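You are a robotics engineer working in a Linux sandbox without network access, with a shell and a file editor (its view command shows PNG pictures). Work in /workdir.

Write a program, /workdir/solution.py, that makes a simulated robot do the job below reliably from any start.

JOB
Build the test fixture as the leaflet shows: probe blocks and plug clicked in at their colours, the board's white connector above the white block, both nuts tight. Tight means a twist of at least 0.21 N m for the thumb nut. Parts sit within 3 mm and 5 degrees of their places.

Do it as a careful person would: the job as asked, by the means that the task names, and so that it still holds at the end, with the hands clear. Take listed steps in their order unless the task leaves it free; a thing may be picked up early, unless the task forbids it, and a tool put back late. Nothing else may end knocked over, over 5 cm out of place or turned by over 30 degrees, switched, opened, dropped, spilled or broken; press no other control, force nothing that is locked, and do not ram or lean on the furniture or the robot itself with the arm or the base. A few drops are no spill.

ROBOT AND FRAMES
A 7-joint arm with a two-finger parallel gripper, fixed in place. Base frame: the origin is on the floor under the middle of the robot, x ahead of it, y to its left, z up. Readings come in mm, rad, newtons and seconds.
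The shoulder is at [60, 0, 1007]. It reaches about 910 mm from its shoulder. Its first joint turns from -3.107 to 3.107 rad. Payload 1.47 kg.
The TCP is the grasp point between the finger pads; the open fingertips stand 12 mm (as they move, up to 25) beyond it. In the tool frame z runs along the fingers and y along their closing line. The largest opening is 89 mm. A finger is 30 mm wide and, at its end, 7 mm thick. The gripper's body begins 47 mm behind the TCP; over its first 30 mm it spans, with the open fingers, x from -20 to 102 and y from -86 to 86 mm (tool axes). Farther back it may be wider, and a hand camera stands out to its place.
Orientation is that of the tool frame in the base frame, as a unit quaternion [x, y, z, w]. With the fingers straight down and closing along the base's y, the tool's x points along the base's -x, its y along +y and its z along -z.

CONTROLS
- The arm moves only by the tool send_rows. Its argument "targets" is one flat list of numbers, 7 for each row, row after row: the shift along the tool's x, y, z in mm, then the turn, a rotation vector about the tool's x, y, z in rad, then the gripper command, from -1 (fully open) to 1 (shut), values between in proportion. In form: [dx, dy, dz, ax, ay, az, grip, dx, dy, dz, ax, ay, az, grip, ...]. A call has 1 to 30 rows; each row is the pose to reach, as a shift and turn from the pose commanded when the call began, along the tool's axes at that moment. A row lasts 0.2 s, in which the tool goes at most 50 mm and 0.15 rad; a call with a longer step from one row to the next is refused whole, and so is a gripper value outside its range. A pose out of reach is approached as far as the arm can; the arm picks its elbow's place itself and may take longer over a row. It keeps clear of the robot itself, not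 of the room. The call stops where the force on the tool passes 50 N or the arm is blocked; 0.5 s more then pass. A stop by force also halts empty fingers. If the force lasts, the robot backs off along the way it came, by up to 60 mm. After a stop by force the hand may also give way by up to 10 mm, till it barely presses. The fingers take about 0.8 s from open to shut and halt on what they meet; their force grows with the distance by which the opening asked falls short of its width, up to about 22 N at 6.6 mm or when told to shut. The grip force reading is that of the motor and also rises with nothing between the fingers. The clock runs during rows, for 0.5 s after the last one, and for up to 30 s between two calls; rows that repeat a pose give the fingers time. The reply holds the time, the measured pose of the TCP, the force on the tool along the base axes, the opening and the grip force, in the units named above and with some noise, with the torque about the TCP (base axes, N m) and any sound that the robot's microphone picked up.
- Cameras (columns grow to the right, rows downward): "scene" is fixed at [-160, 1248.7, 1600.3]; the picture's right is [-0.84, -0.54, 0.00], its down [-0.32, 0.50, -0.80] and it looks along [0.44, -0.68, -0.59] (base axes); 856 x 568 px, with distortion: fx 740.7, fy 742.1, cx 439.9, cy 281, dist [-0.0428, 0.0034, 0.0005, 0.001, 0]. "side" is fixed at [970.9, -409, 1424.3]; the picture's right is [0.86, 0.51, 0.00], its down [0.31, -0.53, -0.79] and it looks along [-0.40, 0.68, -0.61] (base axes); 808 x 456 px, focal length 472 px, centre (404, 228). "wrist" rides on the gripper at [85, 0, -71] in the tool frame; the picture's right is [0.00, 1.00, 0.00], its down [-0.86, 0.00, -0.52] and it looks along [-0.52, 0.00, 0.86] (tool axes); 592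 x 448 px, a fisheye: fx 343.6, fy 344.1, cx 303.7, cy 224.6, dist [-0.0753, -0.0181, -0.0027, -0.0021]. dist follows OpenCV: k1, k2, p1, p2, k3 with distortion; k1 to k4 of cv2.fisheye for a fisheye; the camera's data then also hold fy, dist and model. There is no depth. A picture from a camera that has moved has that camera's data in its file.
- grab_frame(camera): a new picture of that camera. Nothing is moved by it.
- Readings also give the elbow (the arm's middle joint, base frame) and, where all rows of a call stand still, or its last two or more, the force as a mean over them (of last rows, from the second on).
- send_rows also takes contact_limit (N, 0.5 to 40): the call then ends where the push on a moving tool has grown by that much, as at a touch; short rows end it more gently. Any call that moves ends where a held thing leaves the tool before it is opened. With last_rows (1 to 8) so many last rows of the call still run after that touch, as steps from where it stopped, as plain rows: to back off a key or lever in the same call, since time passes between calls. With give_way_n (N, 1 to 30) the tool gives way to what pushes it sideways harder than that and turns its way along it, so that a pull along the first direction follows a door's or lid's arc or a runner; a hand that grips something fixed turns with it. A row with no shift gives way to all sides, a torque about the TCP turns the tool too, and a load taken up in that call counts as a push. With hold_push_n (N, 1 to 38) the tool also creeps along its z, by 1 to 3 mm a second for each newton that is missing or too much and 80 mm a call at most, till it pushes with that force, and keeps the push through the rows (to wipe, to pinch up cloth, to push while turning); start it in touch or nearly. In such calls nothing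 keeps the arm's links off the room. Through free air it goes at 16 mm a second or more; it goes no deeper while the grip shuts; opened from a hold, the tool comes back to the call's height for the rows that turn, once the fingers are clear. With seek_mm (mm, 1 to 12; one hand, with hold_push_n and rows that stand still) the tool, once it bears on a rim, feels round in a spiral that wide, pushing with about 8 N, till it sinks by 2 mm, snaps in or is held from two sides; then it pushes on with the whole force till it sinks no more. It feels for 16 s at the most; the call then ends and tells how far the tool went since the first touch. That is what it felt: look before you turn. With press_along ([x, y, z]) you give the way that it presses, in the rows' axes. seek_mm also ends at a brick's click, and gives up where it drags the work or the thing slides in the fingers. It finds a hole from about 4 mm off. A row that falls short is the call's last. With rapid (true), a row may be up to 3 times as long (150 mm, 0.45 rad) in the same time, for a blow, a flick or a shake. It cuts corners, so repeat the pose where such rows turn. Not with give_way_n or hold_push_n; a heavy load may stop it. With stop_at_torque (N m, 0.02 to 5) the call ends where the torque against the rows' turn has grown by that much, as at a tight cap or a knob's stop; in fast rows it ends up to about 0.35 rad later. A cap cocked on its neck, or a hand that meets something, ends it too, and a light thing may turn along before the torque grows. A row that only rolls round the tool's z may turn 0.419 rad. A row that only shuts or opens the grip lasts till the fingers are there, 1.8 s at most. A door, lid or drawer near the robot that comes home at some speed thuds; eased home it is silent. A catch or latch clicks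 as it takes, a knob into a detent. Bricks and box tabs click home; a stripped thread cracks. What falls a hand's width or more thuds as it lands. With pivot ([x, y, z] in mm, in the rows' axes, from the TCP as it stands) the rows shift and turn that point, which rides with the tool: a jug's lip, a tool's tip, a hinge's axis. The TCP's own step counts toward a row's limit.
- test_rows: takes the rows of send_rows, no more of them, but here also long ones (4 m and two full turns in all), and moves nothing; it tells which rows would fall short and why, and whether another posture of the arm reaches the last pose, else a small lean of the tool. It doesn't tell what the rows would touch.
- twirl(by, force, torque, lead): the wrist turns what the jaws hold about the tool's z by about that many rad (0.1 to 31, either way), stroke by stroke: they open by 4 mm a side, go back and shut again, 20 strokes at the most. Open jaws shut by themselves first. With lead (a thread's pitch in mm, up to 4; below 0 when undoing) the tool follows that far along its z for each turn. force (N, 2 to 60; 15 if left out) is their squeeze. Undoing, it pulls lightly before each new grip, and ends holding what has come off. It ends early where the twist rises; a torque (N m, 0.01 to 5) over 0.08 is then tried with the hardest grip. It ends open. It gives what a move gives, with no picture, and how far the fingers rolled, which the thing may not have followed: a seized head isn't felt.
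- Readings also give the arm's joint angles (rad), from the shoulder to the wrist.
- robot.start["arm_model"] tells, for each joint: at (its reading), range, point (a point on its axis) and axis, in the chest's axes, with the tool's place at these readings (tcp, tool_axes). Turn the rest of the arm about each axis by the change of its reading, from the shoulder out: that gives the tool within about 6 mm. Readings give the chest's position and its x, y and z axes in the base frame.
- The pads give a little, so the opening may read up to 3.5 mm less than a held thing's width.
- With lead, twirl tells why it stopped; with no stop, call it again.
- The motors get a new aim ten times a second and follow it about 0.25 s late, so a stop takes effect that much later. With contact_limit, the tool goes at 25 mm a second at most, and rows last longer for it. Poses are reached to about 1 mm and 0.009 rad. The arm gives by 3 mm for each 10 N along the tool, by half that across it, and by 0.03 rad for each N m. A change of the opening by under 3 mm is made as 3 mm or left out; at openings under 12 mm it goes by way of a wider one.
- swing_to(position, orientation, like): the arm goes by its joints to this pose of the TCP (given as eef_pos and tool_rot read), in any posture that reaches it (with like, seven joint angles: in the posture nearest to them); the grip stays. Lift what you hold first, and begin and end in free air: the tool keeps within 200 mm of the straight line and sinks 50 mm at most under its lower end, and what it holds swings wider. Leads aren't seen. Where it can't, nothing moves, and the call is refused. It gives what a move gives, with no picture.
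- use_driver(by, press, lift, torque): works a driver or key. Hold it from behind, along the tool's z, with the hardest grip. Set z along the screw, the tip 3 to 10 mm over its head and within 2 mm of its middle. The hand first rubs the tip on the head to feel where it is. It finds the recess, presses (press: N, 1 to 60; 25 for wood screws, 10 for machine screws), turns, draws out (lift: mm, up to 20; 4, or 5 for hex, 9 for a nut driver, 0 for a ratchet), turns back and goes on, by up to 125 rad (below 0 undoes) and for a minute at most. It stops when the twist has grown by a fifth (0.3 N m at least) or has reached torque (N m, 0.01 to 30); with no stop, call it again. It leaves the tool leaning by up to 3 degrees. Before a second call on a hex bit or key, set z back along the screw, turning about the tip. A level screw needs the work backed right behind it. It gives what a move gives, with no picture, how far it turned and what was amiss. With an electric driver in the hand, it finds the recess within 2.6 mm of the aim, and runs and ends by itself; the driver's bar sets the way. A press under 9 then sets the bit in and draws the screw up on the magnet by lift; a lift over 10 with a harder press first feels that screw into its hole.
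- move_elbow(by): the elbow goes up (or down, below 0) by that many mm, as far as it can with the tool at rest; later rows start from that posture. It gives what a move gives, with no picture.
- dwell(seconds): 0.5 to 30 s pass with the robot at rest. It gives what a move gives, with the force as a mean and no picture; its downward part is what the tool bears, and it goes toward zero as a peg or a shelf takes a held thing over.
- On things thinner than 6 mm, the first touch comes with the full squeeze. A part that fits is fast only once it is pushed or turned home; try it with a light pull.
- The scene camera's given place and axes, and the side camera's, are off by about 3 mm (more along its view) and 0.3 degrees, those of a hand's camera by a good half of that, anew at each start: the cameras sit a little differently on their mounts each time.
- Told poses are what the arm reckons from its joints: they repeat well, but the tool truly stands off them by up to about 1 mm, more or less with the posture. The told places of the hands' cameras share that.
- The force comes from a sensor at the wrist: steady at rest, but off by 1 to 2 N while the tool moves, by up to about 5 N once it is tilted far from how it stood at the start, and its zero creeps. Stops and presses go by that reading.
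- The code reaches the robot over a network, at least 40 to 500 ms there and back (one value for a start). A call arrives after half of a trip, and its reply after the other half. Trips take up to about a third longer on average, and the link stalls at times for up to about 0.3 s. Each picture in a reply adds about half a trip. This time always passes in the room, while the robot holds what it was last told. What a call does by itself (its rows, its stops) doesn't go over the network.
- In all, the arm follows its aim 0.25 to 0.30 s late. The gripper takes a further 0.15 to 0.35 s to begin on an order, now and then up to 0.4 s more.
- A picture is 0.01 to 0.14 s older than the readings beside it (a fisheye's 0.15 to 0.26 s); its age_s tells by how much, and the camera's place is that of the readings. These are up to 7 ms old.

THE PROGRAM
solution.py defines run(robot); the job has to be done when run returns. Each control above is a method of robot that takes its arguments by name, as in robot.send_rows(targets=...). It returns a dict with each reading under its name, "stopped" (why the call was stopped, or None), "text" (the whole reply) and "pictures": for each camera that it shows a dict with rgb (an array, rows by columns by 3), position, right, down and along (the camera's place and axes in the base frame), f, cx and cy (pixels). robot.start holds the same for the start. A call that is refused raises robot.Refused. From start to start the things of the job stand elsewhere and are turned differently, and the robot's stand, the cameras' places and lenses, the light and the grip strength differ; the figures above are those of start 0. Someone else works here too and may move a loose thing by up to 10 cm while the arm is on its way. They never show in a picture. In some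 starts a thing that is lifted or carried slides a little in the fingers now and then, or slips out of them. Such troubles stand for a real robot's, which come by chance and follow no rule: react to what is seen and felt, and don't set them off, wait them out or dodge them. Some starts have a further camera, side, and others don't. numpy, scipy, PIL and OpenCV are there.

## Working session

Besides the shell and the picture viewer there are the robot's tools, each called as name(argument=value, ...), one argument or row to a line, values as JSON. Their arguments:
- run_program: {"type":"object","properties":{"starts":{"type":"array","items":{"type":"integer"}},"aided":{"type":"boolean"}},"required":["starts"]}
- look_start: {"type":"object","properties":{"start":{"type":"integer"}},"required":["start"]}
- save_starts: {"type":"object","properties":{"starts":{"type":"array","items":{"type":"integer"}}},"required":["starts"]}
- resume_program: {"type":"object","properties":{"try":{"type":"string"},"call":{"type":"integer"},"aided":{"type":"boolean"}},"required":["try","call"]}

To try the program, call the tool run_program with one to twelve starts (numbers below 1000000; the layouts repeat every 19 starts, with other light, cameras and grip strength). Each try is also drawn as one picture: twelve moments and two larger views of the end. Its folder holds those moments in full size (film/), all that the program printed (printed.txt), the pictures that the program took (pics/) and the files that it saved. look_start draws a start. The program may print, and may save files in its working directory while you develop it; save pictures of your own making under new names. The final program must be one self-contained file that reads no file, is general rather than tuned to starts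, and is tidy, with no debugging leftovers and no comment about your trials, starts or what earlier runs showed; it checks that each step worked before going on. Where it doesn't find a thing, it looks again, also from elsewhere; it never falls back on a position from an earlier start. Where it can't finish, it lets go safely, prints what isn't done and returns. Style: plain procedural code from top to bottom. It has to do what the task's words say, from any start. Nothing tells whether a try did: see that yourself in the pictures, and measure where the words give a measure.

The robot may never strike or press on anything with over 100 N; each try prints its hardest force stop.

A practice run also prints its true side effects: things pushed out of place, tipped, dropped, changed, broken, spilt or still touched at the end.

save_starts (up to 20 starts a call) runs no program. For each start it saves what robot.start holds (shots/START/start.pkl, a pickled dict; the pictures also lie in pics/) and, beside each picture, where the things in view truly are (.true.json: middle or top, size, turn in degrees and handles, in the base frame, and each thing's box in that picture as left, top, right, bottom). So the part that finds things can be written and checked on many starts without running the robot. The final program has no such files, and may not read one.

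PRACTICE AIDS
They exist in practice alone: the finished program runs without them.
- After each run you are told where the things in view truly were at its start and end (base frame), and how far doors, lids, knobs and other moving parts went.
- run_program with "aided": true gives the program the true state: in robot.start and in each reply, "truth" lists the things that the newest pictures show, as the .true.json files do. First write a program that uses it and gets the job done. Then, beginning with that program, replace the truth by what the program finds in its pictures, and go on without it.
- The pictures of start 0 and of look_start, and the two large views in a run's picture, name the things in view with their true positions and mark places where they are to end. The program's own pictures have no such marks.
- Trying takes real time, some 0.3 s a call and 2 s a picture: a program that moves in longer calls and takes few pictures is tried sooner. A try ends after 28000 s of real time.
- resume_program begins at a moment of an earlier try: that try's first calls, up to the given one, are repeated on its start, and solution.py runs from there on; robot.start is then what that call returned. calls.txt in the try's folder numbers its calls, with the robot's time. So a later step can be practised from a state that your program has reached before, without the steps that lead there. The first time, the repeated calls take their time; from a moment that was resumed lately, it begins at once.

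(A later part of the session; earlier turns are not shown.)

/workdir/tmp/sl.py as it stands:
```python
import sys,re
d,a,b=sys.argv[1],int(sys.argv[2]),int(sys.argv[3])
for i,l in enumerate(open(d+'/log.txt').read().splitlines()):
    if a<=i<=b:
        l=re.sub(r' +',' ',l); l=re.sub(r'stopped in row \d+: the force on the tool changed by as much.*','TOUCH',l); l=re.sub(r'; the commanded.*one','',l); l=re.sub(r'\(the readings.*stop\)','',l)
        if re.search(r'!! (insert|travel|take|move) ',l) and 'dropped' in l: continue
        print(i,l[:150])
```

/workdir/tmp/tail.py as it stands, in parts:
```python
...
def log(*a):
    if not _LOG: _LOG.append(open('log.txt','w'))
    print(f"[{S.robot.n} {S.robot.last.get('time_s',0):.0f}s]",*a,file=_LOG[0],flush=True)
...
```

```bash
cd /workdir && python tmp/sl.py runs/036_start195 95 375
```

```text
95 [340 636s] == done carrier
96 [346 650s] look [339. 235.] 2
97 [346 650s] match [0.91]
98 [346 650s] located pin [338.9 235.11 752.49] err [-0.1 0.11 0.49] tilt 0/0 dyaw 0.0 
99 [346 650s] plan cost 2.4 w 14/30 tip [ 0. 0. -3.] lean 0 spin 0.1 t 0.7
100 [350 657s] refit [-0.16 0.15 0.01] err [-0.26 0.27 0.5 ] tilt 0/0 dyaw 0.0 hover 0.99
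101 [352 663s] feel left -0.5 F [-0.2 0. 0. ] w 30.0 
102 [354 666s] taken F [-0.1 -0.2 -0.4] w 13.7 
103 [358 674s] inhand err [ 0.4 -0.63 0.3 ] tilt 0/1 dyaw 0.0 
104 [364 686s] feel left 0.7 part [-82.87 -0.01 35.2 ] F [-0.3 -0.1 0.3] w 13.7 TOUCH
105 [370 694s] seen 0.99 [0.44 0.59 0.64] [-0. -0. -0.] err [ 0.11 -1.2 0. ] tilt 0/0 dyaw 0.0 
106 [370 694s] == done pin
107 [376 704s] look [ 604. -145.] 2
108 [376 704s] match [0.98]
109 [376 704s] located pin [ 603.49 -145.06 752.51] err [-0.51 -0.06 0.51] tilt 0/0 dyaw 0.0 
110 [376 704s] plan cost 2.4 w 14/30 tip [ 0. 0. -3.] lean 0 spin 0.0 t 0.5
111 [385 720s] refit [ 0.14 0.01 -0.12] err [-0.37 -0.05 0.39] tilt 0/0 dyaw 0.0 hover 0.99
112 [387 725s] feel left -0.1 F [0.1 0. 0. ] w 30.0 
113 [389 729s] taken F [ 0. -0.2 -0.2] w 13.7 
114 [393 735s] inhand err [-0.21 -0.29 -0.61] tilt 0/0 dyaw 0.0 
115 [399 747s] feel left 0.3 part [82.35 0.52 34.79] F [ 0.2 -0.1 0.1] w 13.7 
116 [405 755s] seen 0.45 [0.73 0.18 0.28] [ 0. -0. -0.] err [-0.98 -0.2 0.01] tilt 0/0 dyaw 0.0 
117 [405 755s] == done pin
118 [413 768s] look [ 541. -390.] 2
119 [413 768s] match [0.83]
120 [413 768s] located board [ 540.99 -390.13 763.92] err [-0.01 -0.13 -0.08] tilt 1/0 dyaw -0.0 
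121 [413 768s] plan cost 1.7 w 22/38 tip [ 0. 0. -4.5] lean 0 spin 0.7 t 1.7
122 [421 781s] refit [ 0.05 -0.07 0.02] err [ 0.05 -0.2 -0.06] tilt 0/0 dyaw 0.0 hover 0.55
123 [423 786s] feel left 0.3 F [0.3 0. 0.2] w 38.0 
124 [425 790s] taken F [ 0.1 0.1 -0.7] w 22.0 
125 [429 795s] inhand err [ 0.28 0.14 -0.26] tilt 0/1 dyaw -0.1 
126 [435 809s] feel left 4.8 part [ 0.15 0.61 56.34] F [0.2 0.1 0.8] w 22.0 TOUCH
127 [436 826s] press part [ 0.7 1.59 56.24] F [-2.4 1.9 7.7] w 22.0 
128 [441 832s] inhand err [-0.18 -0.01 4.34] tilt 0/1 dyaw -0.1 
129 [447 843s] feel left 4.8 part [ 0.8 0.05 56.34] F [-0.1 0.1 0.7] w 22.0 TOUCH
130 [448 861s] press part [-2.4 0.53 56.54] F [-5.7 -9. 10.4] w 22.0 
131 [449 862s] !! insert the board did not go in
132 [453 874s] feel left 8.0 part [284.48 37.49 -4.06] F [-0.2 -0.1 0.9] w 22.0 TOUCH
133 [457 880s] set down
134 [476 915s] base 0.85 [ 506.09 -100.31 772.01] err [ 0.09 -0.31 0.01] tilt 0/0 dyaw -0.0 leaflet [672.77 -64.05]
135 [484 931s] look [ 541. -390.] 2
136 [484 931s] match [0.83, 0.77]
137 [484 931s] located board [ 542.91 -383.98 763.97] err [-0.09 0.02 -0.03] tilt 1/0 dyaw 0.4 fallen
138 [484 931s] plan cost 2.3 w 50/58 tip [ 0. 0. -18.4] lean 0 spin -0.9 t 0.3
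139 [493 951s] refit [ 0.04 0.02 -0.26] err [-0.05 0.04 -0.28] tilt 1/0 dyaw 0.4 hover 0.86
140 [495 957s] feel left -0.6 F [ 0.2 0.1 -0.1] w 57.6 
141 [497 961s] taken F [ 0. 0. -1.] w 50.1 
142 [503 969s] inhand err [-0.28 0.28 0.22] tilt 0/0 dyaw 0.2 
143 [509 981s] feel left 9.8 part [ 0.14 0.2 61.31] F [0. 0.2 0.4] w 49.7 TOUCH
144 [510 998s] press part [-7.16 0.18 55.01] F [-0.2 0.8 5. ] w 49.7 
145 [511 1015s] press part [-6.87 0.4 52.21] F [-0.8 1.1 8.2] w 49.7 
146 [517 1022s] inhand err [ 0.06 -0.43 -0.58] tilt 1/1 dyaw -0.0 
147 [521 1032s] feel left 1.3 part [ 0.45 0.5 52.81] F [-0.1 -0.3 1.5] w 49.7 
148 [533 1049s] look [ 506. -100.] 2
149 [533 1049s] seen 0.82 [0.19 0.4 1.02] [-0.03 -0.01 -0. ] err [ 0.09 -0.31 -0.99] tilt 0/2 dyaw -0.0 !! NOT IN PLACE
150 [540 1058s] look [ 506. -100.] 2
151 [546 1066s] look [ 506. -100.] 2
152 [546 1066s] match [0.76]
153 [546 1066s] located board [ 506.34 -100.02 825.16] err [ 0.34 -0.02 0.16] tilt 2/2 dyaw 0.0 fallen
154 [546 1066s] plan cost 1.7 w 50/66 tip [ -0. 0. -19.9] lean 0 spin 1.8 t 0.1
155 [554 1086s] refit [-0.2 -0.05 -0.09] err [ 0.14 -0.07 0.07] tilt 2/2 dyaw 0.1 hover 0.66
156 [556 1092s] feel left 0.5 F [ 0. 0. -0.3] w 66.0 
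157 [558 1095s] taken F [ 0.1 -0.1 -1. ] w 50.1 
158 [563 1101s] inhand err [-0.2 -0.07 0.19] tilt 0/1 dyaw 0.2 
159 [569 1113s] feel left 3.5 part [ 0.73 1.32 54.98] F [-0.3 -0.4 0.8] w 50.1 TOUCH
160 [570 1130s] press part [ 0.1 -0.79 52.36] F [-0.7 -2.9 8.3] w 50.1 
161 [582 1148s] look [ 506. -100.] 2
162 [582 1148s] seen 0.78 [ 0.97 -0.41 0.61] [-0. 0.11 0. ] err [-0.91 0.69 -0.99] tilt 0/7 dyaw -0.0 !! NOT IN PLACE
163 [588 1156s] look [ 506. -100.] 2
164 [594 1164s] look [ 506. -100.] 2
165 [594 1164s] match [0.77]
166 [594 1164s] located board [ 506.97 -100.63 824.72] err [-0.03 0.37 -0.28] tilt 7/7 dyaw 0.3 fallen
167 [594 1164s] plan cost 2.9 w 22/38 tip [ 0. 0. -1.5] lean 23 spin 0.2 t 1.0
168 [602 1182s] refit [-0. -0.07 0.03] err [-0.03 0.3 -0.24] tilt 7/7 dyaw 0.2 hover 0.45
169 [604 1188s] feel left -0.3 F [ 0.4 -0.1 0. ] w 37.6 
170 [606 1191s] taken F [ 0.2 -0.2 -1. ] w 22.0 
171 [611 1196s] inhand err [0.19 0.12 0.05] tilt 0/0 dyaw -0.2 
172 [617 1209s] feel left 2.1 part [-0.31 0.53 53.58] F [-0.1 -0.1 0.2] w 22.0 TOUCH
173 [618 1210s] feel left 2.4 part [-0.49 1.13 52.38] F [-0.1 0.5 3.9] w 22.0 
174 [630 1227s] look [ 506. -100.] 2
175 [630 1227s] seen 0.77 [2.7 0.08 0.61] [-0. 0.12 -0.01] err [-2.91 -0.31 -0.99] tilt 0/8 dyaw -0.0 !! NOT IN PLACE
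176 [636 1235s] look [ 506. -100.] 2
177 [642 1242s] look [ 506. -100.] 2
178 [642 1242s] match [0.77]
179 [642 1242s] located board [ 508.88 -100.21 824.69] err [-0.12 -0.21 -0.31] tilt 7/8 dyaw -0.4 fallen
180 [642 1242s] plan cost 3.2 w 22/38 tip [ 0. 0. -4.5] lean 0 spin -2.9 t 1.4
181 [650 1265s] refit [-0.1 -0.15 -0.15] err [-0.22 -0.36 -0.46] tilt 8/8 dyaw -0.4 hover 0.74
182 [652 1270s] feel left 0.8 F [0.3 0.2 0.3] w 37.6 
183 [654 1274s] taken F [ 0.4 -0.1 -0.6] w 22.0 
184 [655 1275s] !! reply None stopped in row 2: the held thing left the tool [511.5, -100.9, 928.1]
185 [655 1275s] !! travel the board slipped out of the fingers
186 [655 1275s] !! insert the board slipped out of the fingers
187 [661 1287s] look [ 506. -100.] 2
188 [668 1296s] look [ 512. -101.] 2
189 [668 1296s] match [0.78]
190 [668 1296s] located board [508.27 -97.02 824.47] err [ 0.27 -0.02 -0.53] tilt 7/8 dyaw -0.3 fallen
191 [668 1296s] plan cost 3.3 w 22/38 tip [0. 0. 0.] lean 30 spin -2.9 t 0.9
192 [677 1319s] refit [ 0.14 -0.12 0.28] err [ 0.4 -0.13 -0.25] tilt 8/8 dyaw -0.2 hover 0.70
193 [679 1324s] feel left 0.6 F [ 0. 0.4 -0.1] w 38.0 
194 [681 1328s] taken F [ 0.1 0.3 -0.7] w 22.0 
195 [686 1333s] inhand err [-0.19 -0.55 -0.53] tilt 0/1 dyaw 0.0 
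196 [692 1345s] feel left 2.5 part [ 0.32 0.37 54.04] F [0.2 0.4 0.5] w 22.0 TOUCH
197 [693 1346s] feel left 2.2 part [ 0.26 0.96 52.29] F [-0.4 0.6 5.2] w 22.0 
198 [706 1368s] look [ 506. -100.] 2
199 [706 1368s] seen 0.76 [ 2.15 -0.37 0.83] [-0. 0.12 -0. ] err [-1.91 0.69 -0.99] tilt 0/7 dyaw -0.0 !! NOT IN PLACE
200 [713 1377s] look [ 506. -100.] 2
201 [719 1385s] look [ 506. -100.] 2
202 [719 1385s] match [0.77]
203 [719 1385s] located board [ 508.27 -100.63 824.81] err [ 0.27 0.37 -0.19] tilt 7/7 dyaw -0.1 fallen
204 [719 1385s] plan cost 3.7 w 22/38 tip [0. 0. 1.5] lean 38 spin 0.2 t 1.2
205 [727 1403s] refit [-0.04 0.01 0.1 ] err [ 0.23 0.38 -0.09] tilt 7/7 dyaw -0.1 hover 0.79
206 [729 1408s] feel left 0.6 F [0.1 0.8 0. ] w 37.6 
207 [731 1412s] taken F [ 0. 0.5 -0.7] w 22.0 
208 [737 1418s] inhand err [-0.21 -0.58 0.29] tilt 0/1 dyaw 0.1 
209 [739 1426s] feel left 2.6 part [ 0.22 0.49 54.08] F [-0.6 0.5 0.7] w 22.0 TOUCH
210 [740 1427s] feel left 2.5 part [ 0.15 1.14 52.51] F [-0.4 1.1 5.2] w 22.0 
211 [746 1435s] seen 0.65 [ 0.71 -0.53 0.37] [-0.01 0.01 -0. ] err [-1.91 0.69 -0.99] tilt 0/7 dyaw -0.0 
212 [746 1435s] == done board
213 [754 1448s] look [288. -48.] 2
214 [754 1448s] match [0.98]
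215 [754 1448s] located black spacer [287.75 -48.11 759.96] err [-0.25 -0.11 -0.04] tilt 0/0 dyaw 0.0 
216 [754 1448s] plan cost 1.3 w 18/34 tip [0. 0. 4.5] lean 0 spin -0.0 t 0.3
217 [762 1462s] refit [0.08 0.06 0.05] err [-0.17 -0.05 0. ] tilt 0/0 dyaw 0.0 hover 0.90
218 [764 1467s] feel left -0.4 F [-0.1 0.7 -0.2] w 34.5 
219 [766 1470s] taken F [-0.1 0.6 -0.5] w 17.9 
220 [770 1475s] inhand err [ 0.65 -0.62 0.3 ] tilt 0/0 dyaw 0.0 
221 [776 1485s] feel left -0.5 part [-107.77 -0.15 109.49] F [-0.2 0.4 -0.2] w 17.9 
222 [777 1489s] feel left 1.6 part [-107.87 0.15 50.09] F [-0.8 0.4 2.7] w 17.9 
223 [783 1496s] seen 0.89 [0.47 0.06 0.49] [0. 0. 0.] err [ 0.11 -0.31 0.01] tilt 0/0 dyaw 0.0 
224 [783 1496s] == done black spacer
225 [789 1505s] look [ 377. -114.] 2
226 [789 1505s] match [0.99]
227 [789 1505s] located black spacer [ 376.99 -114.22 759.96] err [-0.01 -0.22 -0.04] tilt 0/0 dyaw 0.0 
228 [789 1505s] plan cost 1.3 w 18/34 tip [0. 0. 4.5] lean 0 spin 0.1 t 0.1
229 [794 1513s] refit [-0.08 0.02 0.16] err [-0.08 -0.2 0.12] tilt 0/0 dyaw 0.0 hover 0.98
230 [796 1519s] feel left -0.7 F [-0.2 0.5 0.1] w 33.5 
231 [798 1522s] taken F [-0.2 0.4 -0.4] w 17.6 
232 [802 1527s] inhand err [-0.18 -0.42 0.12] tilt 0/0 dyaw 0.0 
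233 [808 1536s] feel left 0.3 part [108.31 0.75 110.31] F [-0.5 0.3 -0.4] w 17.6 
234 [809 1541s] feel left 2.3 part [108.11 0.35 50.01] F [-0.4 0.8 0.6] w 17.6 TOUCH
235 [815 1548s] seen 0.77 [ 0.65 -0.11 0.1 ] [ 0. -0. -0.] err [ 0.07 -0.31 0.01] tilt 0/0 dyaw 0.0 
236 [815 1548s] == done black spacer
237 [821 1559s] look [712. 235.] 2
238 [821 1559s] match [0.93]
239 [821 1559s] located clear plate [712.23 235.71 757.03] err [ 0.23 -0.29 0.03] tilt 0/0 dyaw -0.1 
240 [821 1559s] plan cost 1.8 w 56/72 tip [-10. 0. 4.5] lean 8 spin -0.4 t 0.7
241 [829 1572s] refit [-0.08 0. -0.01] err [ 0.15 -0.29 0.03] tilt 0/0 dyaw -0.1 hover 0.97
242 [831 1577s] feel left 0.5 F [-0.4 0.4 0. ] w 71.6 
243 [833 1581s] taken F [-0.5 0.5 -1.4] w 56.0 
244 [837 1588s] inhand err [-0.13 -1.23 5.67] tilt 0/1 dyaw 0.1 SLID [-1.6 -0.08 5.98] [-0.15 1.42 -0.02] err [-0.02 -0.44 -0.47] tilt 1/1 dyaw 0.1
245 [844 1600s] feel left 0.3 part [-0.5 -0.18 81.19] F [-0.2 0.3 -1.7] w 56.0 
246 [845 1603s] feel left 8.3 part [-0.44 0.61 66.93] F [-0.2 0.2 -1.6] w 56.0 TOUCH
247 [846 1604s] feel left 3.9 part [-0.72 0.75 63.1 ] F [-1.1 0.4 0.1] w 56.0 TOUCH
248 [847 1622s] !! reply pop None [505.0, -87.5, 865.8]
249 [847 1622s] press part [ 0.54 -0.23 60.99] F [-0.1 -0.4 8. ] w 56.0 pop
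250 [859 1640s] look [ 506. -100.] 2
251 [859 1640s] seen 0.95 [-0.12 -0.46 -0.02] [-0. 0.04 0. ] err [0.09 0.69 0.01] tilt 0/2 dyaw -0.0 !! NOT IN PLACE
252 [866 1649s] look [ 506. -100.] 2
253 [872 1656s] look [ 506. -100.] 2
254 [872 1656s] match [0.9]
255 [872 1656s] located clear plate [ 505.76 -100.56 833.15] err [-0.24 0.44 0.15] tilt 3/2 dyaw 0.0 fallen
256 [872 1656s] plan cost 1.2 w 56/72 tip [0. 0. 1.5] lean 0 spin -1.3 t 0.0
257 [880 1673s] refit [ 0.12 -0.1 -0.01] err [-0.12 0.35 0.14] tilt 2/2 dyaw 0.1 hover 0.91
258 [882 1678s] feel left -0.3 F [-0.3 0.4 0.2] w 71.6 
259 [884 1682s] taken F [-0.2 0.3 -1.3] w 56.0 
260 [888 1686s] inhand err [0.13 0.24 0.11] tilt 0/1 dyaw -0.2 
261 [890 1692s] feel left -0.1 part [ 0.24 0.14 80.9 ] F [-0.3 0.5 -1.1] w 56.0 
262 [891 1694s] feel left 9.9 part [ 0.31 0.61 69. ] F [-0.9 0.7 0.4] w 56.0 TOUCH
263 [892 1696s] feel left 10.0 part [ 0.31 0.57 69. ] F [-1.9 0.1 1.7] w 56.0 TOUCH
264 [893 1702s] press part [-0.36 0.57 61.12] F [-0.4 0.3 0.5] w 56.0 stopped in row 5: it sank and bears again, or is held from two sides; the commanded 
265 [905 1719s] look [ 506. -100.] 2
266 [905 1719s] seen 0.94 [0.04 0.68 0.27] [-0.01 0.03 0. ] err [ 0.09 -0.31 -0.99] tilt 0/2 dyaw -0.0 !! NOT IN PLACE
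267 [911 1726s] look [ 506. -100.] 2
268 [917 1734s] look [ 506. -100.] 2
269 [917 1734s] match [0.9]
270 [917 1734s] located clear plate [505.98 -99.58 833.4 ] err [-0.02 0.42 -0.6 ] tilt 2/2 dyaw -0.0 fallen
271 [917 1734s] plan cost 1.2 w 56/72 tip [0. 0. 1.5] lean 0 spin 1.8 t 0.0
272 [925 1751s] refit [-0.12 -0.07 0.04] err [-0.14 0.36 -0.56] tilt 3/2 dyaw -0.0 hover 0.91
273 [927 1756s] feel left -0.4 F [-0.3 0.4 0.1] w 72.0 
274 [929 1760s] taken F [-0.2 0.3 -1.3] w 55.6 
275 [934 1771s] inhand err [-0.4 -0.19 -0.15] tilt 0/1 dyaw 0.1 
276 [939 1780s] feel left -0.1 part [-0.02 -0.29 80.93] F [-0.3 0.2 -1. ] w 55.6 
277 [940 1782s] feel left 2.3 part [ 0.11 0.37 61.33] F [-1.5 0.5 4.1] w 55.6 
278 [946 1790s] seen 0.96 [0.31 0.56 0.44] [-0. 0.02 0. ] err [ 0.09 -0.31 -0.99] tilt 0/1 dyaw -0.0 
279 [946 1790s] == done clear plate
280 [954 1803s] look [ 325. -230.] 2
281 [954 1803s] match [0.96]
282 [954 1803s] located nut [ 324.35 -229.71 748. ] err [ 0.35 0.29 -0. ] tilt 0/0 dyaw 0.0 
283 [954 1803s] plan cost 1.5 w 30/46 tip [ 0. 0. -6.] lean 0 spin -0.1 t 0.4
284 [963 1817s] refit [ 0.02 -0.11 -0.1 ] err [ 0.37 0.18 -0.11] tilt 0/0 dyaw 0.0 hover 0.92
285 [965 1823s] feel left 0.2 F [-0.5 0.5 0.3] w 45.6 
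286 [967 1827s] taken F [-0.4 0.3 0. ] w 29.2 
287 [971 1832s] inhand err [ 0.77 -0. -0.21] tilt 0/2 dyaw 0.0 
288 [977 1842s] feel left -0.0 part [-108.2 0.07 97.98] F [-0.2 0.4 0.1] w 28.9 
289 [978 1844s] feel left -0.1 part [-108. 0.47 90.88] F [-0.3 0.6 0. ] w 28.9 
290 [984 1851s] seen 0.93 [0.46 0.18 0.48] [-0. -0.01 0. ] err [ 0.12 -0.31 0.01] tilt 0/0 dyaw 0.0 
291 [984 1851s] round nut [506.12 7.69 886.98] lean 0.0
292 [991 1862s] feel left 0.1 F [-0.3 0.4 0.4] w 46.0 
293 [992 1927s] twirl [505.9 7.6 882.3] [-0.4, 0.4, 0.4] [-0.1, -0.03, 0.01] None None {'fingers rolled': 18.326}
294 [993 1992s] twirl [505.6 7.5 879.9] [-0.2, 0.3, 0.3] [-0.07, -0.02, 0.01] None None {'fingers rolled': 15.708}
295 [994 2027s] twirl [505.5 7.6 878.8] [-0.4, 0.4, 0.3] [-0.09, -0.04, 0.0] the twist at the wrist rose to the torque asked for None {'fingers rolled': 3
296 [1000 2034s] seen 0.90 [0.5 0.12 0.32] [-0. -0. 0.] err [ 0.12 -0.31 0.01] tilt 0/0 dyaw 0.0 
297 [1000 2034s] tighten None
298 [1000 2034s] == done nut
299 [1007 2045s] look [ 377. -497.] 2
300 [1007 2045s] match [0.93]
301 [1007 2045s] located nut [ 377.15 -497.33 747.99] err [-128.85 -505.33 -110.01] tilt 0/0 dyaw 0.0 
302 [1007 2045s] plan cost 1.5 w 30/46 tip [ 0. 0. -6.] lean 0 spin -0.0 t 0.1
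303 [1013 2054s] refit [ 0.03 -0.07 -0.07] err [-128.82 -505.4 -110.08] tilt 0/0 dyaw 0.0 hover 0.95
304 [1015 2060s] feel left -0.6 F [-0.2 0.4 0.3] w 46.4 
305 [1017 2064s] taken F [-0.2 0.5 -0.1] w 29.6 
306 [1022 2071s] inhand err [ -0.13 -216.21 42.42] tilt 0/0 dyaw 0.0 
307 [1028 2080s] feel left -0.1 part [107.9 0.36 97.91] F [-0.4 0.4 0.3] w 29.6 
308 [1029 2082s] feel left 1.8 part [108.14 0.05 92.91] F [-0.3 0.1 0.9] w 29.2 TOUCH
309 [1035 2090s] seen 0.94 [ 0.61 -0.26 0.94] [-0. -0. -0.] err [ 0.07 -216.31 7.01] tilt 0/0 dyaw 0.0 
310 [1035 2090s] round nut [ 506.07 -208.31 886.97] lean 0.0
311 [1042 2101s] feel left 0.4 F [-0.3 0.3 0.2] w 46.4 
312 [1043 2166s] twirl [ 506.1 -208.7 883.6] [-0.2, 0.2, 0.3] [-0.07, 0.0, 0.0] None None {'fingers rolled': 18.5}
313 [1044 2230s] twirl [ 505.9 -208.5 880.3] [-0.4, 0.1, 0.7] [-0.04, -0.05, 0.0] None None {'fingers rolled': 15.708}
314 [1045 2246s] twirl [ 506.2 -208.5 879.9] [-0.3, 0.0, 0.6] [-0.1, -0.03, 0.0] it has come off its thread and is still held None {'fingers rolled': 3.14
315 [1045 2246s] !! reply None it has come off its thread and is still held [506.2, -208.5, 879.9]
316 [1046 2258s] twirl [ 507.2 -208.7 879.9] [-0.3, -0.2, 0.9] [-0.01, -0.07, -0.02] it has come off its thread and is still held None {'fingers rolled': 
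317 [1046 2258s] !! reply None it has come off its thread and is still held [507.2, -208.7, 879.9]
318 [1047 2261s] twirl [ 507.1 -208.9 879.9] [-0.3, 0.5, 0.5] [-0.02, -0.05, -0.06] it has come off its thread and is still held None {'fingers rolled': 0
319 [1047 2261s] !! reply None it has come off its thread and is still held [507.1, -208.9, 879.9]
320 [1048 2265s] twirl [ 507. -209.1 879.9] [-0.9, 0.3, 0.7] [-0.08, -0.02, -0.06] it has come off its thread and is still held None {'fingers rolled': 0.
321 [1048 2265s] !! reply None it has come off its thread and is still held [507.0, -209.1, 879.9]
322 [1049 2268s] twirl [ 507. -209.1 879.9] [-0.5, 0.4, 0.5] [-0.1, -0.01, -0.05] it has come off its thread and is still held None {'fingers rolled': 0.0
323 [1049 2268s] !! reply None it has come off its thread and is still held [507.0, -209.1, 879.9]
324 [1050 2272s] twirl [ 506.9 -209.2 879.8] [-0.4, 0.3, 0.8] [0.02, -0.05, -0.13] it has come off its thread and is still held None {'fingers rolled': 0.
325 [1050 2272s] !! reply None it has come off its thread and is still held [506.9, -209.2, 879.8]
326 [1054 2277s] !! tighten a nut did not run down to a tight seat
327 [1054 2277s] round nut [ 506.07 -208.31 886.97] lean 0.0
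328 [1060 2286s] feel left -0.1 F [-0.3 0. 0.9] w 46.0 
329 [1061 2291s] twirl [ 506. -208.5 887. ] [-0.2, 0.4, 0.9] [0.02, -0.05, -0.18] it has come off its thread and is still held None {'fingers rolled': 0.1
330 [1061 2291s] !! reply None it has come off its thread and is still held [506.0, -208.5, 887.0]
331 [1062 2294s] twirl [ 506.1 -208.5 887.1] [-0.1, 0.0, 0.9] [-0.01, -0.02, -0.15] it has come off its thread and is still held None {'fingers rolled': 0
332 [1062 2294s] !! reply None it has come off its thread and is still held [506.1, -208.5, 887.1]
333 [1063 2305s] twirl [ 506. -208.6 887.1] [-0.4, -0.3, 0.6] [-0.05, -0.08, -0.12] it has come off its thread and is still held None {'fingers rolled': 0
334 [1063 2305s] !! reply None it has come off its thread and is still held [506.0, -208.6, 887.1]
335 [1064 2315s] twirl [ 506.1 -208.6 887.2] [-0.2, 0.3, 0.7] [0.01, -0.04, 0.07] it has come off its thread and is still held None {'fingers rolled': 0.0
336 [1064 2315s] !! reply None it has come off its thread and is still held [506.1, -208.6, 887.2]
337 [1065 2325s] twirl [ 506. -208.8 887.3] [-0.3, -0.3, 0.8] [0.1, -0.05, -0.06] it has come off its thread and is still held None {'fingers rolled': 0.0
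338 [1065 2325s] !! reply None it has come off its thread and is still held [506.0, -208.8, 887.3]
339 [1066 2335s] twirl [ 506. -209.1 887.3] [-0.5, 0.3, 0.6] [0.03, -0.07, 0.02] it has come off its thread and is still held None {'fingers rolled': 0.0}
340 [1066 2335s] !! reply None it has come off its thread and is still held [506.0, -209.1, 887.3]
341 [1067 2345s] twirl [ 506.2 -209.3 887.4] [-0.4, 0.0, 0.6] [-0.11, 0.01, -0.09] it has come off its thread and is still held None {'fingers rolled': 0.
342 [1067 2345s] !! reply None it has come off its thread and is still held [506.2, -209.3, 887.4]
343 [1068 2355s] twirl [ 506.2 -209.7 887.3] [-0.1, -0.1, 0.6] [-0.01, -0.07, 0.01] it has come off its thread and is still held None {'fingers rolled': 0
344 [1068 2355s] !! reply None it has come off its thread and is still held [506.2, -209.7, 887.3]
345 [1069 2365s] twirl [ 506.2 -210.1 887.3] [-0.4, 0.0, 0.8] [-0.1, 0.05, -0.08] it has come off its thread and is still held None {'fingers rolled': 0.0
346 [1069 2365s] !! reply None it has come off its thread and is still held [506.2, -210.1, 887.3]
347 [1073 2371s] !! tighten a nut did not run down to a tight seat
348 [1073 2371s] round nut [ 506.07 -208.31 886.97] lean 0.0
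349 [1079 2380s] feel left 0.2 F [-0.4 0.3 0.2] w 46.0 
350 [1080 2384s] twirl [ 506.5 -208.9 887.5] [0.0, 0.6, 0.4] [-0.06, 0.0, -0.35] it has come off its thread and is still held None {'fingers rolled': 0.17
351 [1080 2384s] !! reply None it has come off its thread and is still held [506.5, -208.9, 887.5]
352 [1081 2387s] twirl [ 506.5 -208.8 887.5] [0.3, 0.7, 0.7] [-0.04, 0.02, -0.31] it has come off its thread and is still held None {'fingers rolled': 0.0
353 [1081 2387s] !! reply None it has come off its thread and is still held [506.5, -208.8, 887.5]
354 [1082 2397s] twirl [ 506.8 -208.8 887.6] [-0.2, 0.7, 0.8] [-0.25, 0.02, 0.05] it has come off its thread and is still held None {'fingers rolled': 0.0
355 [1082 2397s] !! reply None it has come off its thread and is still held [506.8, -208.8, 887.6]
356 [1083 2407s] twirl [ 507. -208.9 887.7] [0.0, 0.1, 0.7] [0.01, -0.06, 0.02] it has come off its thread and is still held None {'fingers rolled': 0.017
357 [1083 2407s] !! reply None it has come off its thread and is still held [507.0, -208.9, 887.7]
358 [1084 2417s] twirl [ 507.1 -209.1 887.8] [-0.1, 0.5, 0.6] [-0.2, -0.02, 0.07] it has come off its thread and is still held None {'fingers rolled': 0.0
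359 [1084 2417s] !! reply None it has come off its thread and is still held [507.1, -209.1, 887.8]
360 [1085 2422s] twirl [ 506.7 -209.6 887.8] [-1.4, 0.0, 0.7] [-0.06, -0.04, -0.38] it has come off its thread and is still held None {'fingers rolled': 0
361 [1085 2422s] !! reply None it has come off its thread and is still held [506.7, -209.6, 887.8]
362 [1086 2433s] twirl [ 506.1 -209.6 887.8] [-0.3, 0.3, 0.6] [-0.14, 0.03, 0.06] it has come off its thread and is still held None {'fingers rolled': 0.0
363 [1086 2433s] !! reply None it has come off its thread and is still held [506.1, -209.6, 887.8]
364 [1087 2445s] twirl [ 506.1 -209.6 887.8] [-0.2, -0.1, 0.5] [-0.02, -0.02, 0.0] the twist at the wrist rose to the torque asked for None {'fingers roll
365 [1093 2452s] seen 0.95 [ 0.12 -0.4 0.19] [ 0. 0. -0.] err [ 0.07 -216.31 0.01] tilt 0/0 dyaw 0.0 
366 [1093 2452s] tighten None
367 [1093 2452s] == done nut
```

```bash
cd /workdir && grep -l "come off" runs/*/log.txt; python - <<'E'
import re,glob,collections
seen=collections.defaultdict(list)
for f in sorted(glob.glob('runs/03[3-6]_*/log.txt')):
    L=open(f).read().splitlines(); name=None
    for i,l in enumerate(L):
        m=re.search(r'located (\w+( \w+)?) \[',l)
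        if m: name=m.group(1)
        if 'inhand' in l:
            m=re.search(r'inhand err \[([^\]]*)\]',l)
            if m:
                e=[float(x) for x in m.group(1).split()]
                if (abs(e[2])>1.8 or 'SLID' in l) and abs(e[1])<50: print(f[5:17],name,re.sub(' +',' ',l)[:170])
        m=re.search(r'seen (\d\.\d+)',l)
        if m: seen[name].append((float(m.group(1)),'NOT' in l))
for k,v in seen.items():
    s=sorted(x for x,n in v if not n); print(k,len(s),s[:8],s[len(s)//2],[x for x,n in v if n])
E
cat tmp/tail.py | head -150; ls runs/036_start195/pics | sed -n 55,90p
```

```text
runs/036_start195/log.txt
034_start152 nut [607 1188s] inhand err [214.57 -14.37 42.49] tilt 0/0 dyaw 0.0 
034_start155 yellow block [188 329s] inhand err [ 0.56 -0.01 2.96] tilt 0/1 dyaw -0.4 
034_start155 board [488 818s] inhand err [ 0.5 -0.35 2.61] tilt 0/2 dyaw -0.3 
034_start159 nut [617 1166s] inhand err [216.48 0.04 42.98] tilt 0/0 dyaw 0.0 
034_start161 blue block [168 304s] inhand err [-0.12 0.14 2.96] tilt 0/1 dyaw -0.2 
034_start161 carrier [321 576s] inhand err [ 0.15 -0.34 5.1 ] tilt 0/1 dyaw -0.0 SLID [0.21 0.07 5.61] [ 0.06 1.19 -0.01] err [ 0.26 -0.54 -0.51] tilt 1/1 dyaw -0.0
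035_start140 blue block [182 302s] inhand err [-0.01 -0.13 2.78] tilt 0/0 dyaw 0.2 
035_start140 black spacer [480 750s] inhand err [-0.5 0.92 1.95] tilt 0/0 dyaw 0.0 
035_start140 nut [641 1132s] inhand err [215.54 -1.34 41.13] tilt 0/0 dyaw 0.0 
035_start176 red block [116 174s] inhand err [0.02 0.73 2.42] tilt 0/0 dyaw 0.0 
035_start176 blue block [364 573s] inhand err [0.13 0.61 1.85] tilt 0/1 dyaw -0.1 
035_start176 clear plate [711 1074s] inhand err [ 0.11 -0.02 6.05] tilt 0/1 dyaw 0.0 SLID [-1.32 0.31 5.77] [ 0.51 0.86 -0.09] err [-0.18 -0.23 0.14] tilt 1/1 dyaw -0.1
035_start181 plug [85 121s] inhand err [ 0.18 -0.93 2.64] tilt 0/0 dyaw -0.2 
035_start181 red block [118 170s] inhand err [-0.27 -0.63 3.39] tilt 0/0 dyaw -0.4 
035_start181 board [1724 2412s] inhand err [-0.49 -0.53 5.81] tilt 0/1 dyaw 0.3 SLID [1.41 0.45 6.14] [-0.26 -1.28 -0.04] err [ 0.39 -1.69 -0.34] tilt 1/1 dyaw 0.3
035_start183 clear plate [516 849s] inhand err [ 0.64 -0.53 3.64] tilt 0/1 dyaw -0.2 SLID [-0.79 0.1 3.65] [ 0.3 -0.35 -0.18] err [ 0.63 -0.31 -0.09] tilt 0/1 dyaw -0.4
035_start185 clear plate [570 829s] inhand err [ 0.42 -0.46 -0.03] tilt 0/1 dyaw 0.4 SLID [ 4.8 -0.01 2.54] [ 0.19 -1.95 -0.5 ] err [ 5.22 -0.09 -2.56] tilt 2/1 dyaw -0.2
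036_start195 plug [84 149s] inhand err [-0.02 -0.5 3.06] tilt 0/4 dyaw 0.2 
036_start195 board [441 832s] inhand err [-0.18 -0.01 4.34] tilt 0/1 dyaw -0.1 
036_start195 clear plate [837 1588s] inhand err [-0.13 -1.23 5.67] tilt 0/1 dyaw 0.1 SLID [-1.6 -0.08 5.98] [-0.15 1.42 -0.02] err [-0.02 -0.44 -0.47] tilt 1/1 dyaw 0.1
036_start197 nut [604 1205s] inhand err [216.33 -0.05 42.32] tilt 0/0 dyaw 0.0 
036_start200 black spacer [890 1346s] inhand err [-0.76 1.46 7.58] tilt 0/1 dyaw 0.0 SLID [-0.11 0.08 7.77] [-0.04 0.08 0. ] err [-0.9 1.47 -0.19] tilt 0/1 dyaw 0.0
036_start206 white block [215 353s] inhand err [ 0.91 -1.01 2.63] tilt 0/0 dyaw -0.5 
036_start206 carrier [351 563s] inhand err [ 0.71 -0.78 2.62] tilt 0/0 dyaw 0.1 
brass spacer 60 [0.52, 0.52, 0.54, 0.68, 0.72, 0.81, 0.82, 0.83] 0.89 []
carrier 29 [0.73, 0.75, 0.76, 0.76, 0.76, 0.76, 0.76, 0.77] 0.78 []
pin 60 [0.3, 0.32, 0.32, 0.33, 0.35, 0.37, 0.38, 0.38] 0.96 []
board 29 [0.44, 0.48, 0.58, 0.63, 0.63, 0.65, 0.65, 0.66] 0.72 [0.82, 0.78, 0.77, 0.76]
black spacer 58 [0.47, 0.53, 0.56, 0.65, 0.65, 0.67, 0.67, 0.69] 0.82 []
clear plate 29 [0.81, 0.84, 0.87, 0.88, 0.88, 0.89, 0.9, 0.91] 0.93 [0.95, 0.94]
nut 116 [0.54, 0.65, 0.71, 0.82, 0.87, 0.87, 0.88, 0.88] 0.92 []


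# ======== dev tail
import sys as _sys, time as _time, pickle as _pk
_sys.path.insert(0,'/workdir/tmp')
from harness import Spy
TN={'base':'fixture base','plug':'orange coding plug','brass spacer':'short brass spacer','carrier':'brown carrier plate','pin':'locating pin','board':'sample board','black spacer':'long black spacer','clear plate':'clear pressure plate','nut':'thumb nut',**{c+' block':c+' probe block' for c in SOCKETS}}
_LOG=[]; _STATE=[]
def log(*a):
    if not _LOG: _LOG.append(open('log.txt','w'))
    print(f"[{S.robot.n} {S.robot.last.get('time_s',0):.0f}s]",*a,file=_LOG[0],flush=True)
def _true(name,at):
    c=[t for t in S.robot.truth or [] if t['name']==TN[name]]
    if not c: return 'no truth'
    t=min(c,key=lambda t:norm(np.array(t['centre'])-at[:3,3]))
    return f"err {at[:3,3]-t['centre']} tilt {np.degrees(np.arccos(np.clip(at[2,2],-1,1))):.0f}/{t['tilt']} dyaw {0 if name in ROUND else (np.degrees(yaw_of(at))-t['yaw']+90)%180-90:.1f}"
def _keep(what,**k):
    _STATE.append(dict(what=what,pic=len(S.robot.meta)-1,call=S.robot.n,base=S.base,placed=list(S.placed),mount=S.mount_error,leaflet=S.leaflet,held=None if not S.held else dict(vars(S.held)),**k)); _pk.dump(_STATE,open('state.pkl','wb'))
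def _wrap(name,after=None,before=None,tag=None):
    f=globals()[name]
    def g(*a,**k):
        old=S.robot.tag
        if tag: S.robot.tag=tag(*a,**k)
        b=before(*a,**k) if before else None
        try: r=f(*a,**k)
        except Trouble as t:
            log('!!',name,t); raise
        finally: S.robot.tag=old
        if after: after(r,b,*a,**k)
        return r
    globals()[name]=g
def _st(): r=S.robot.last; return f"F {np.array(r['force'])} w {S.width} {(r.get('stopped') or '')[:90]} {r.get('heard') or ''}"
def _rel(): return '' if not S.held or S.base is None else f"part {carry(inverse(S.base),(S.tool@S.held.pose)[:3,3])}"
_wrap('survey',lambda r,b,*a:log('survey',len(S.survey)),tag=lambda *a:'survey')
_wrap('measure_base',lambda r,b,*a:not r and log('!! base bad',S.last_fit[1]) or r and (log(f'base {S.last_fit[1]:.2f}',S.base[:3,3],_true('base',raised(S.base,33)),'leaflet',None if S.leaflet is None else S.leaflet[:2,3]),_keep('base')),tag=lambda *a:'base')
_wrap('locate',lambda r,b,n,fallen:(log('located',n,r[0][:3,3],_true(n,r[0]),'fallen'*fallen),_keep('located',name=n,part=r[0])),tag=lambda n,fallen:'look '+n)
_wrap('choose_grasp',lambda p,b,n,*a:log('plan',None if p is None else f"cost {p.cost:.1f} w {p.width}/{p.opening} tip {carry(inverse(p.held),(0,0,fingertip(p.width)))} lean {np.degrees(np.arccos(np.clip(-p.held[2,2],-1,1))):.0f} spin {polar(p.take)[5]:.1f} t {_time.process_time()-b:.1f}"),lambda *a:_time.process_time())
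_wrap('refit',lambda r,b,n,p,v:len(v)>2 and (log('refit',gap(p,r)[0],_true(n,r),f'hover {fit(looks(n,p),p,v[-1:],(2,2,1,.02,.02,.03),(5,3,2))[1]:.2f}'),_keep('hover',name=n,part=r)))
_wrap('take',lambda r,b,*a:log('taken',_st()),tag=lambda n,*a:'hover '+n)
def _lih(r,b):
    d=inverse(b)@S.held.pose
    log('inhand',_true(S.held.name,S.tool@b),'' if np.allclose(b,S.held.pose) else f'SLID {S.held.pose[:3,3]-b[:3,3]} {np.degrees(turn_of(d))} '+_true(S.held.name,S.tool@S.held.pose)); _keep('inhand',before=b)
_wrap('look_in_hand',_lih,lambda:S.held.pose.copy(),tag=lambda:'held '+S.held.name)
_wrap('feel',lambda r,b,*a,**k:log('  feel',f'left {r:.1f}',_rel(),_st()))
_wrap('press',lambda r,b,*a,**k:log('  press',_rel(),_st()))
_wrap('tighten',lambda r,b,*a:log('tighten',r)); _wrap('round_nut',lambda r,b,*a:log('round nut',r[:3,3],f'lean {np.degrees(np.arccos(min(1,-r[2,2]))):.1f}'))
_note=note
def note(r):
    if 'rolled' in r.get('text',''): log('  twirl',np.array(r['eef_pos']),r['force'],r['ft_torque'],r.get('stopped'),r.get('heard'),{k:v for k,v in r.items() if 'roll' in k})
    if r.get('heard') not in (None,'snap') or (r.get('stopped') and not any(k in r['stopped'] for k in('as much as was asked','it sank','torque asked'))): log('  !! reply',r.get('heard'),r.get('stopped'),r['eef_pos'])
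    return _note(r)
_fit=fit
def fit(*a,**k): S.last_fit=_fit(*a,**k); return S.last_fit
_wrap('seen_in_place',lambda r,b,n,g:(log('seen',f'{S.last_fit[1]:.2f}',*gap(g,S.last_fit[0]),_true(n,g),'' if r else '!! NOT IN PLACE'),_keep('seen',name=n,goal=g)),tag=lambda n,g:'done '+n)
_wrap('look_for',lambda r,b,n,l,f:(log('  match',[round(float(m[1]),2) for m in r]),f and _keep('lookfor',name=n,lead=l)))
_wrap('base_has_moved',lambda r,b,v:r and log('BASE MOVED')); _wrap('free_spot',lambda r,b:log('free spot',r)); _wrap('look_at',lambda r,b,p:log('look',p[:2].round(),len(r)))
_wrap('plan_move',lambda r,b,*a:r[1] and log('STAGE',r[1])); _wrap('draw_out',lambda r,b,n,p,c:log('!! DRAWN',_st(),S.tool[:3,3])); _wrap('lay_flat',lambda r,b:log('!! LAID',_st(),polar(S.tool))); _wrap('unwind',lambda r,b:log('!! UNWOUND',b,S.joints),lambda:S.joints); _wrap('ease'); _wrap('travel'); _wrap('move'); _wrap('insert'); _wrap('set_down',lambda r,b,*a:log('set down'))
_wrap('build_in',lambda r,b,n,p:log('== done',n))
_run=run
def run(robot):
    spy=Spy(robot); S.robot=spy; t0=_time.time()
    try: _run(spy)
    except Exception as e:
        import traceback; log('!! CRASH',traceback.format_exc()); print('CRASH',repr(e),[(t.name,t.lineno) for t in traceback.extract_tb(e.__traceback__)][-3:])
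    print('calls',spy.n,'pics',len(spy.meta),'time',spy.last.get('time_s'),'real',round(_time.time()-t0))
1029_wrist.json
1029_wrist.png
1037_wrist.json
1037_wrist.png
1050_wrist.json
1050_wrist.png
105_wrist.json
105_wrist.png
1068_wrist.json
1068_wrist.png
1071_wrist.json
1071_wrist.png
1075_wrist.json
1075_wrist.png
1081_wrist.json
1081_wrist.png
1090_wrist.json
1090_wrist.png
1103_wrist.json
1103_wrist.png
1164_wrist.json
1164_wrist.png
122_wrist.json
122_wrist.png
126_wrist.json
126_wrist.png
135_wrist.json
135_wrist.png
145_wrist.json
145_wrist.png
161_wrist.json
161_wrist.png
164_wrist.json
164_wrist.png
173_wrist.json
173_wrist.png
```

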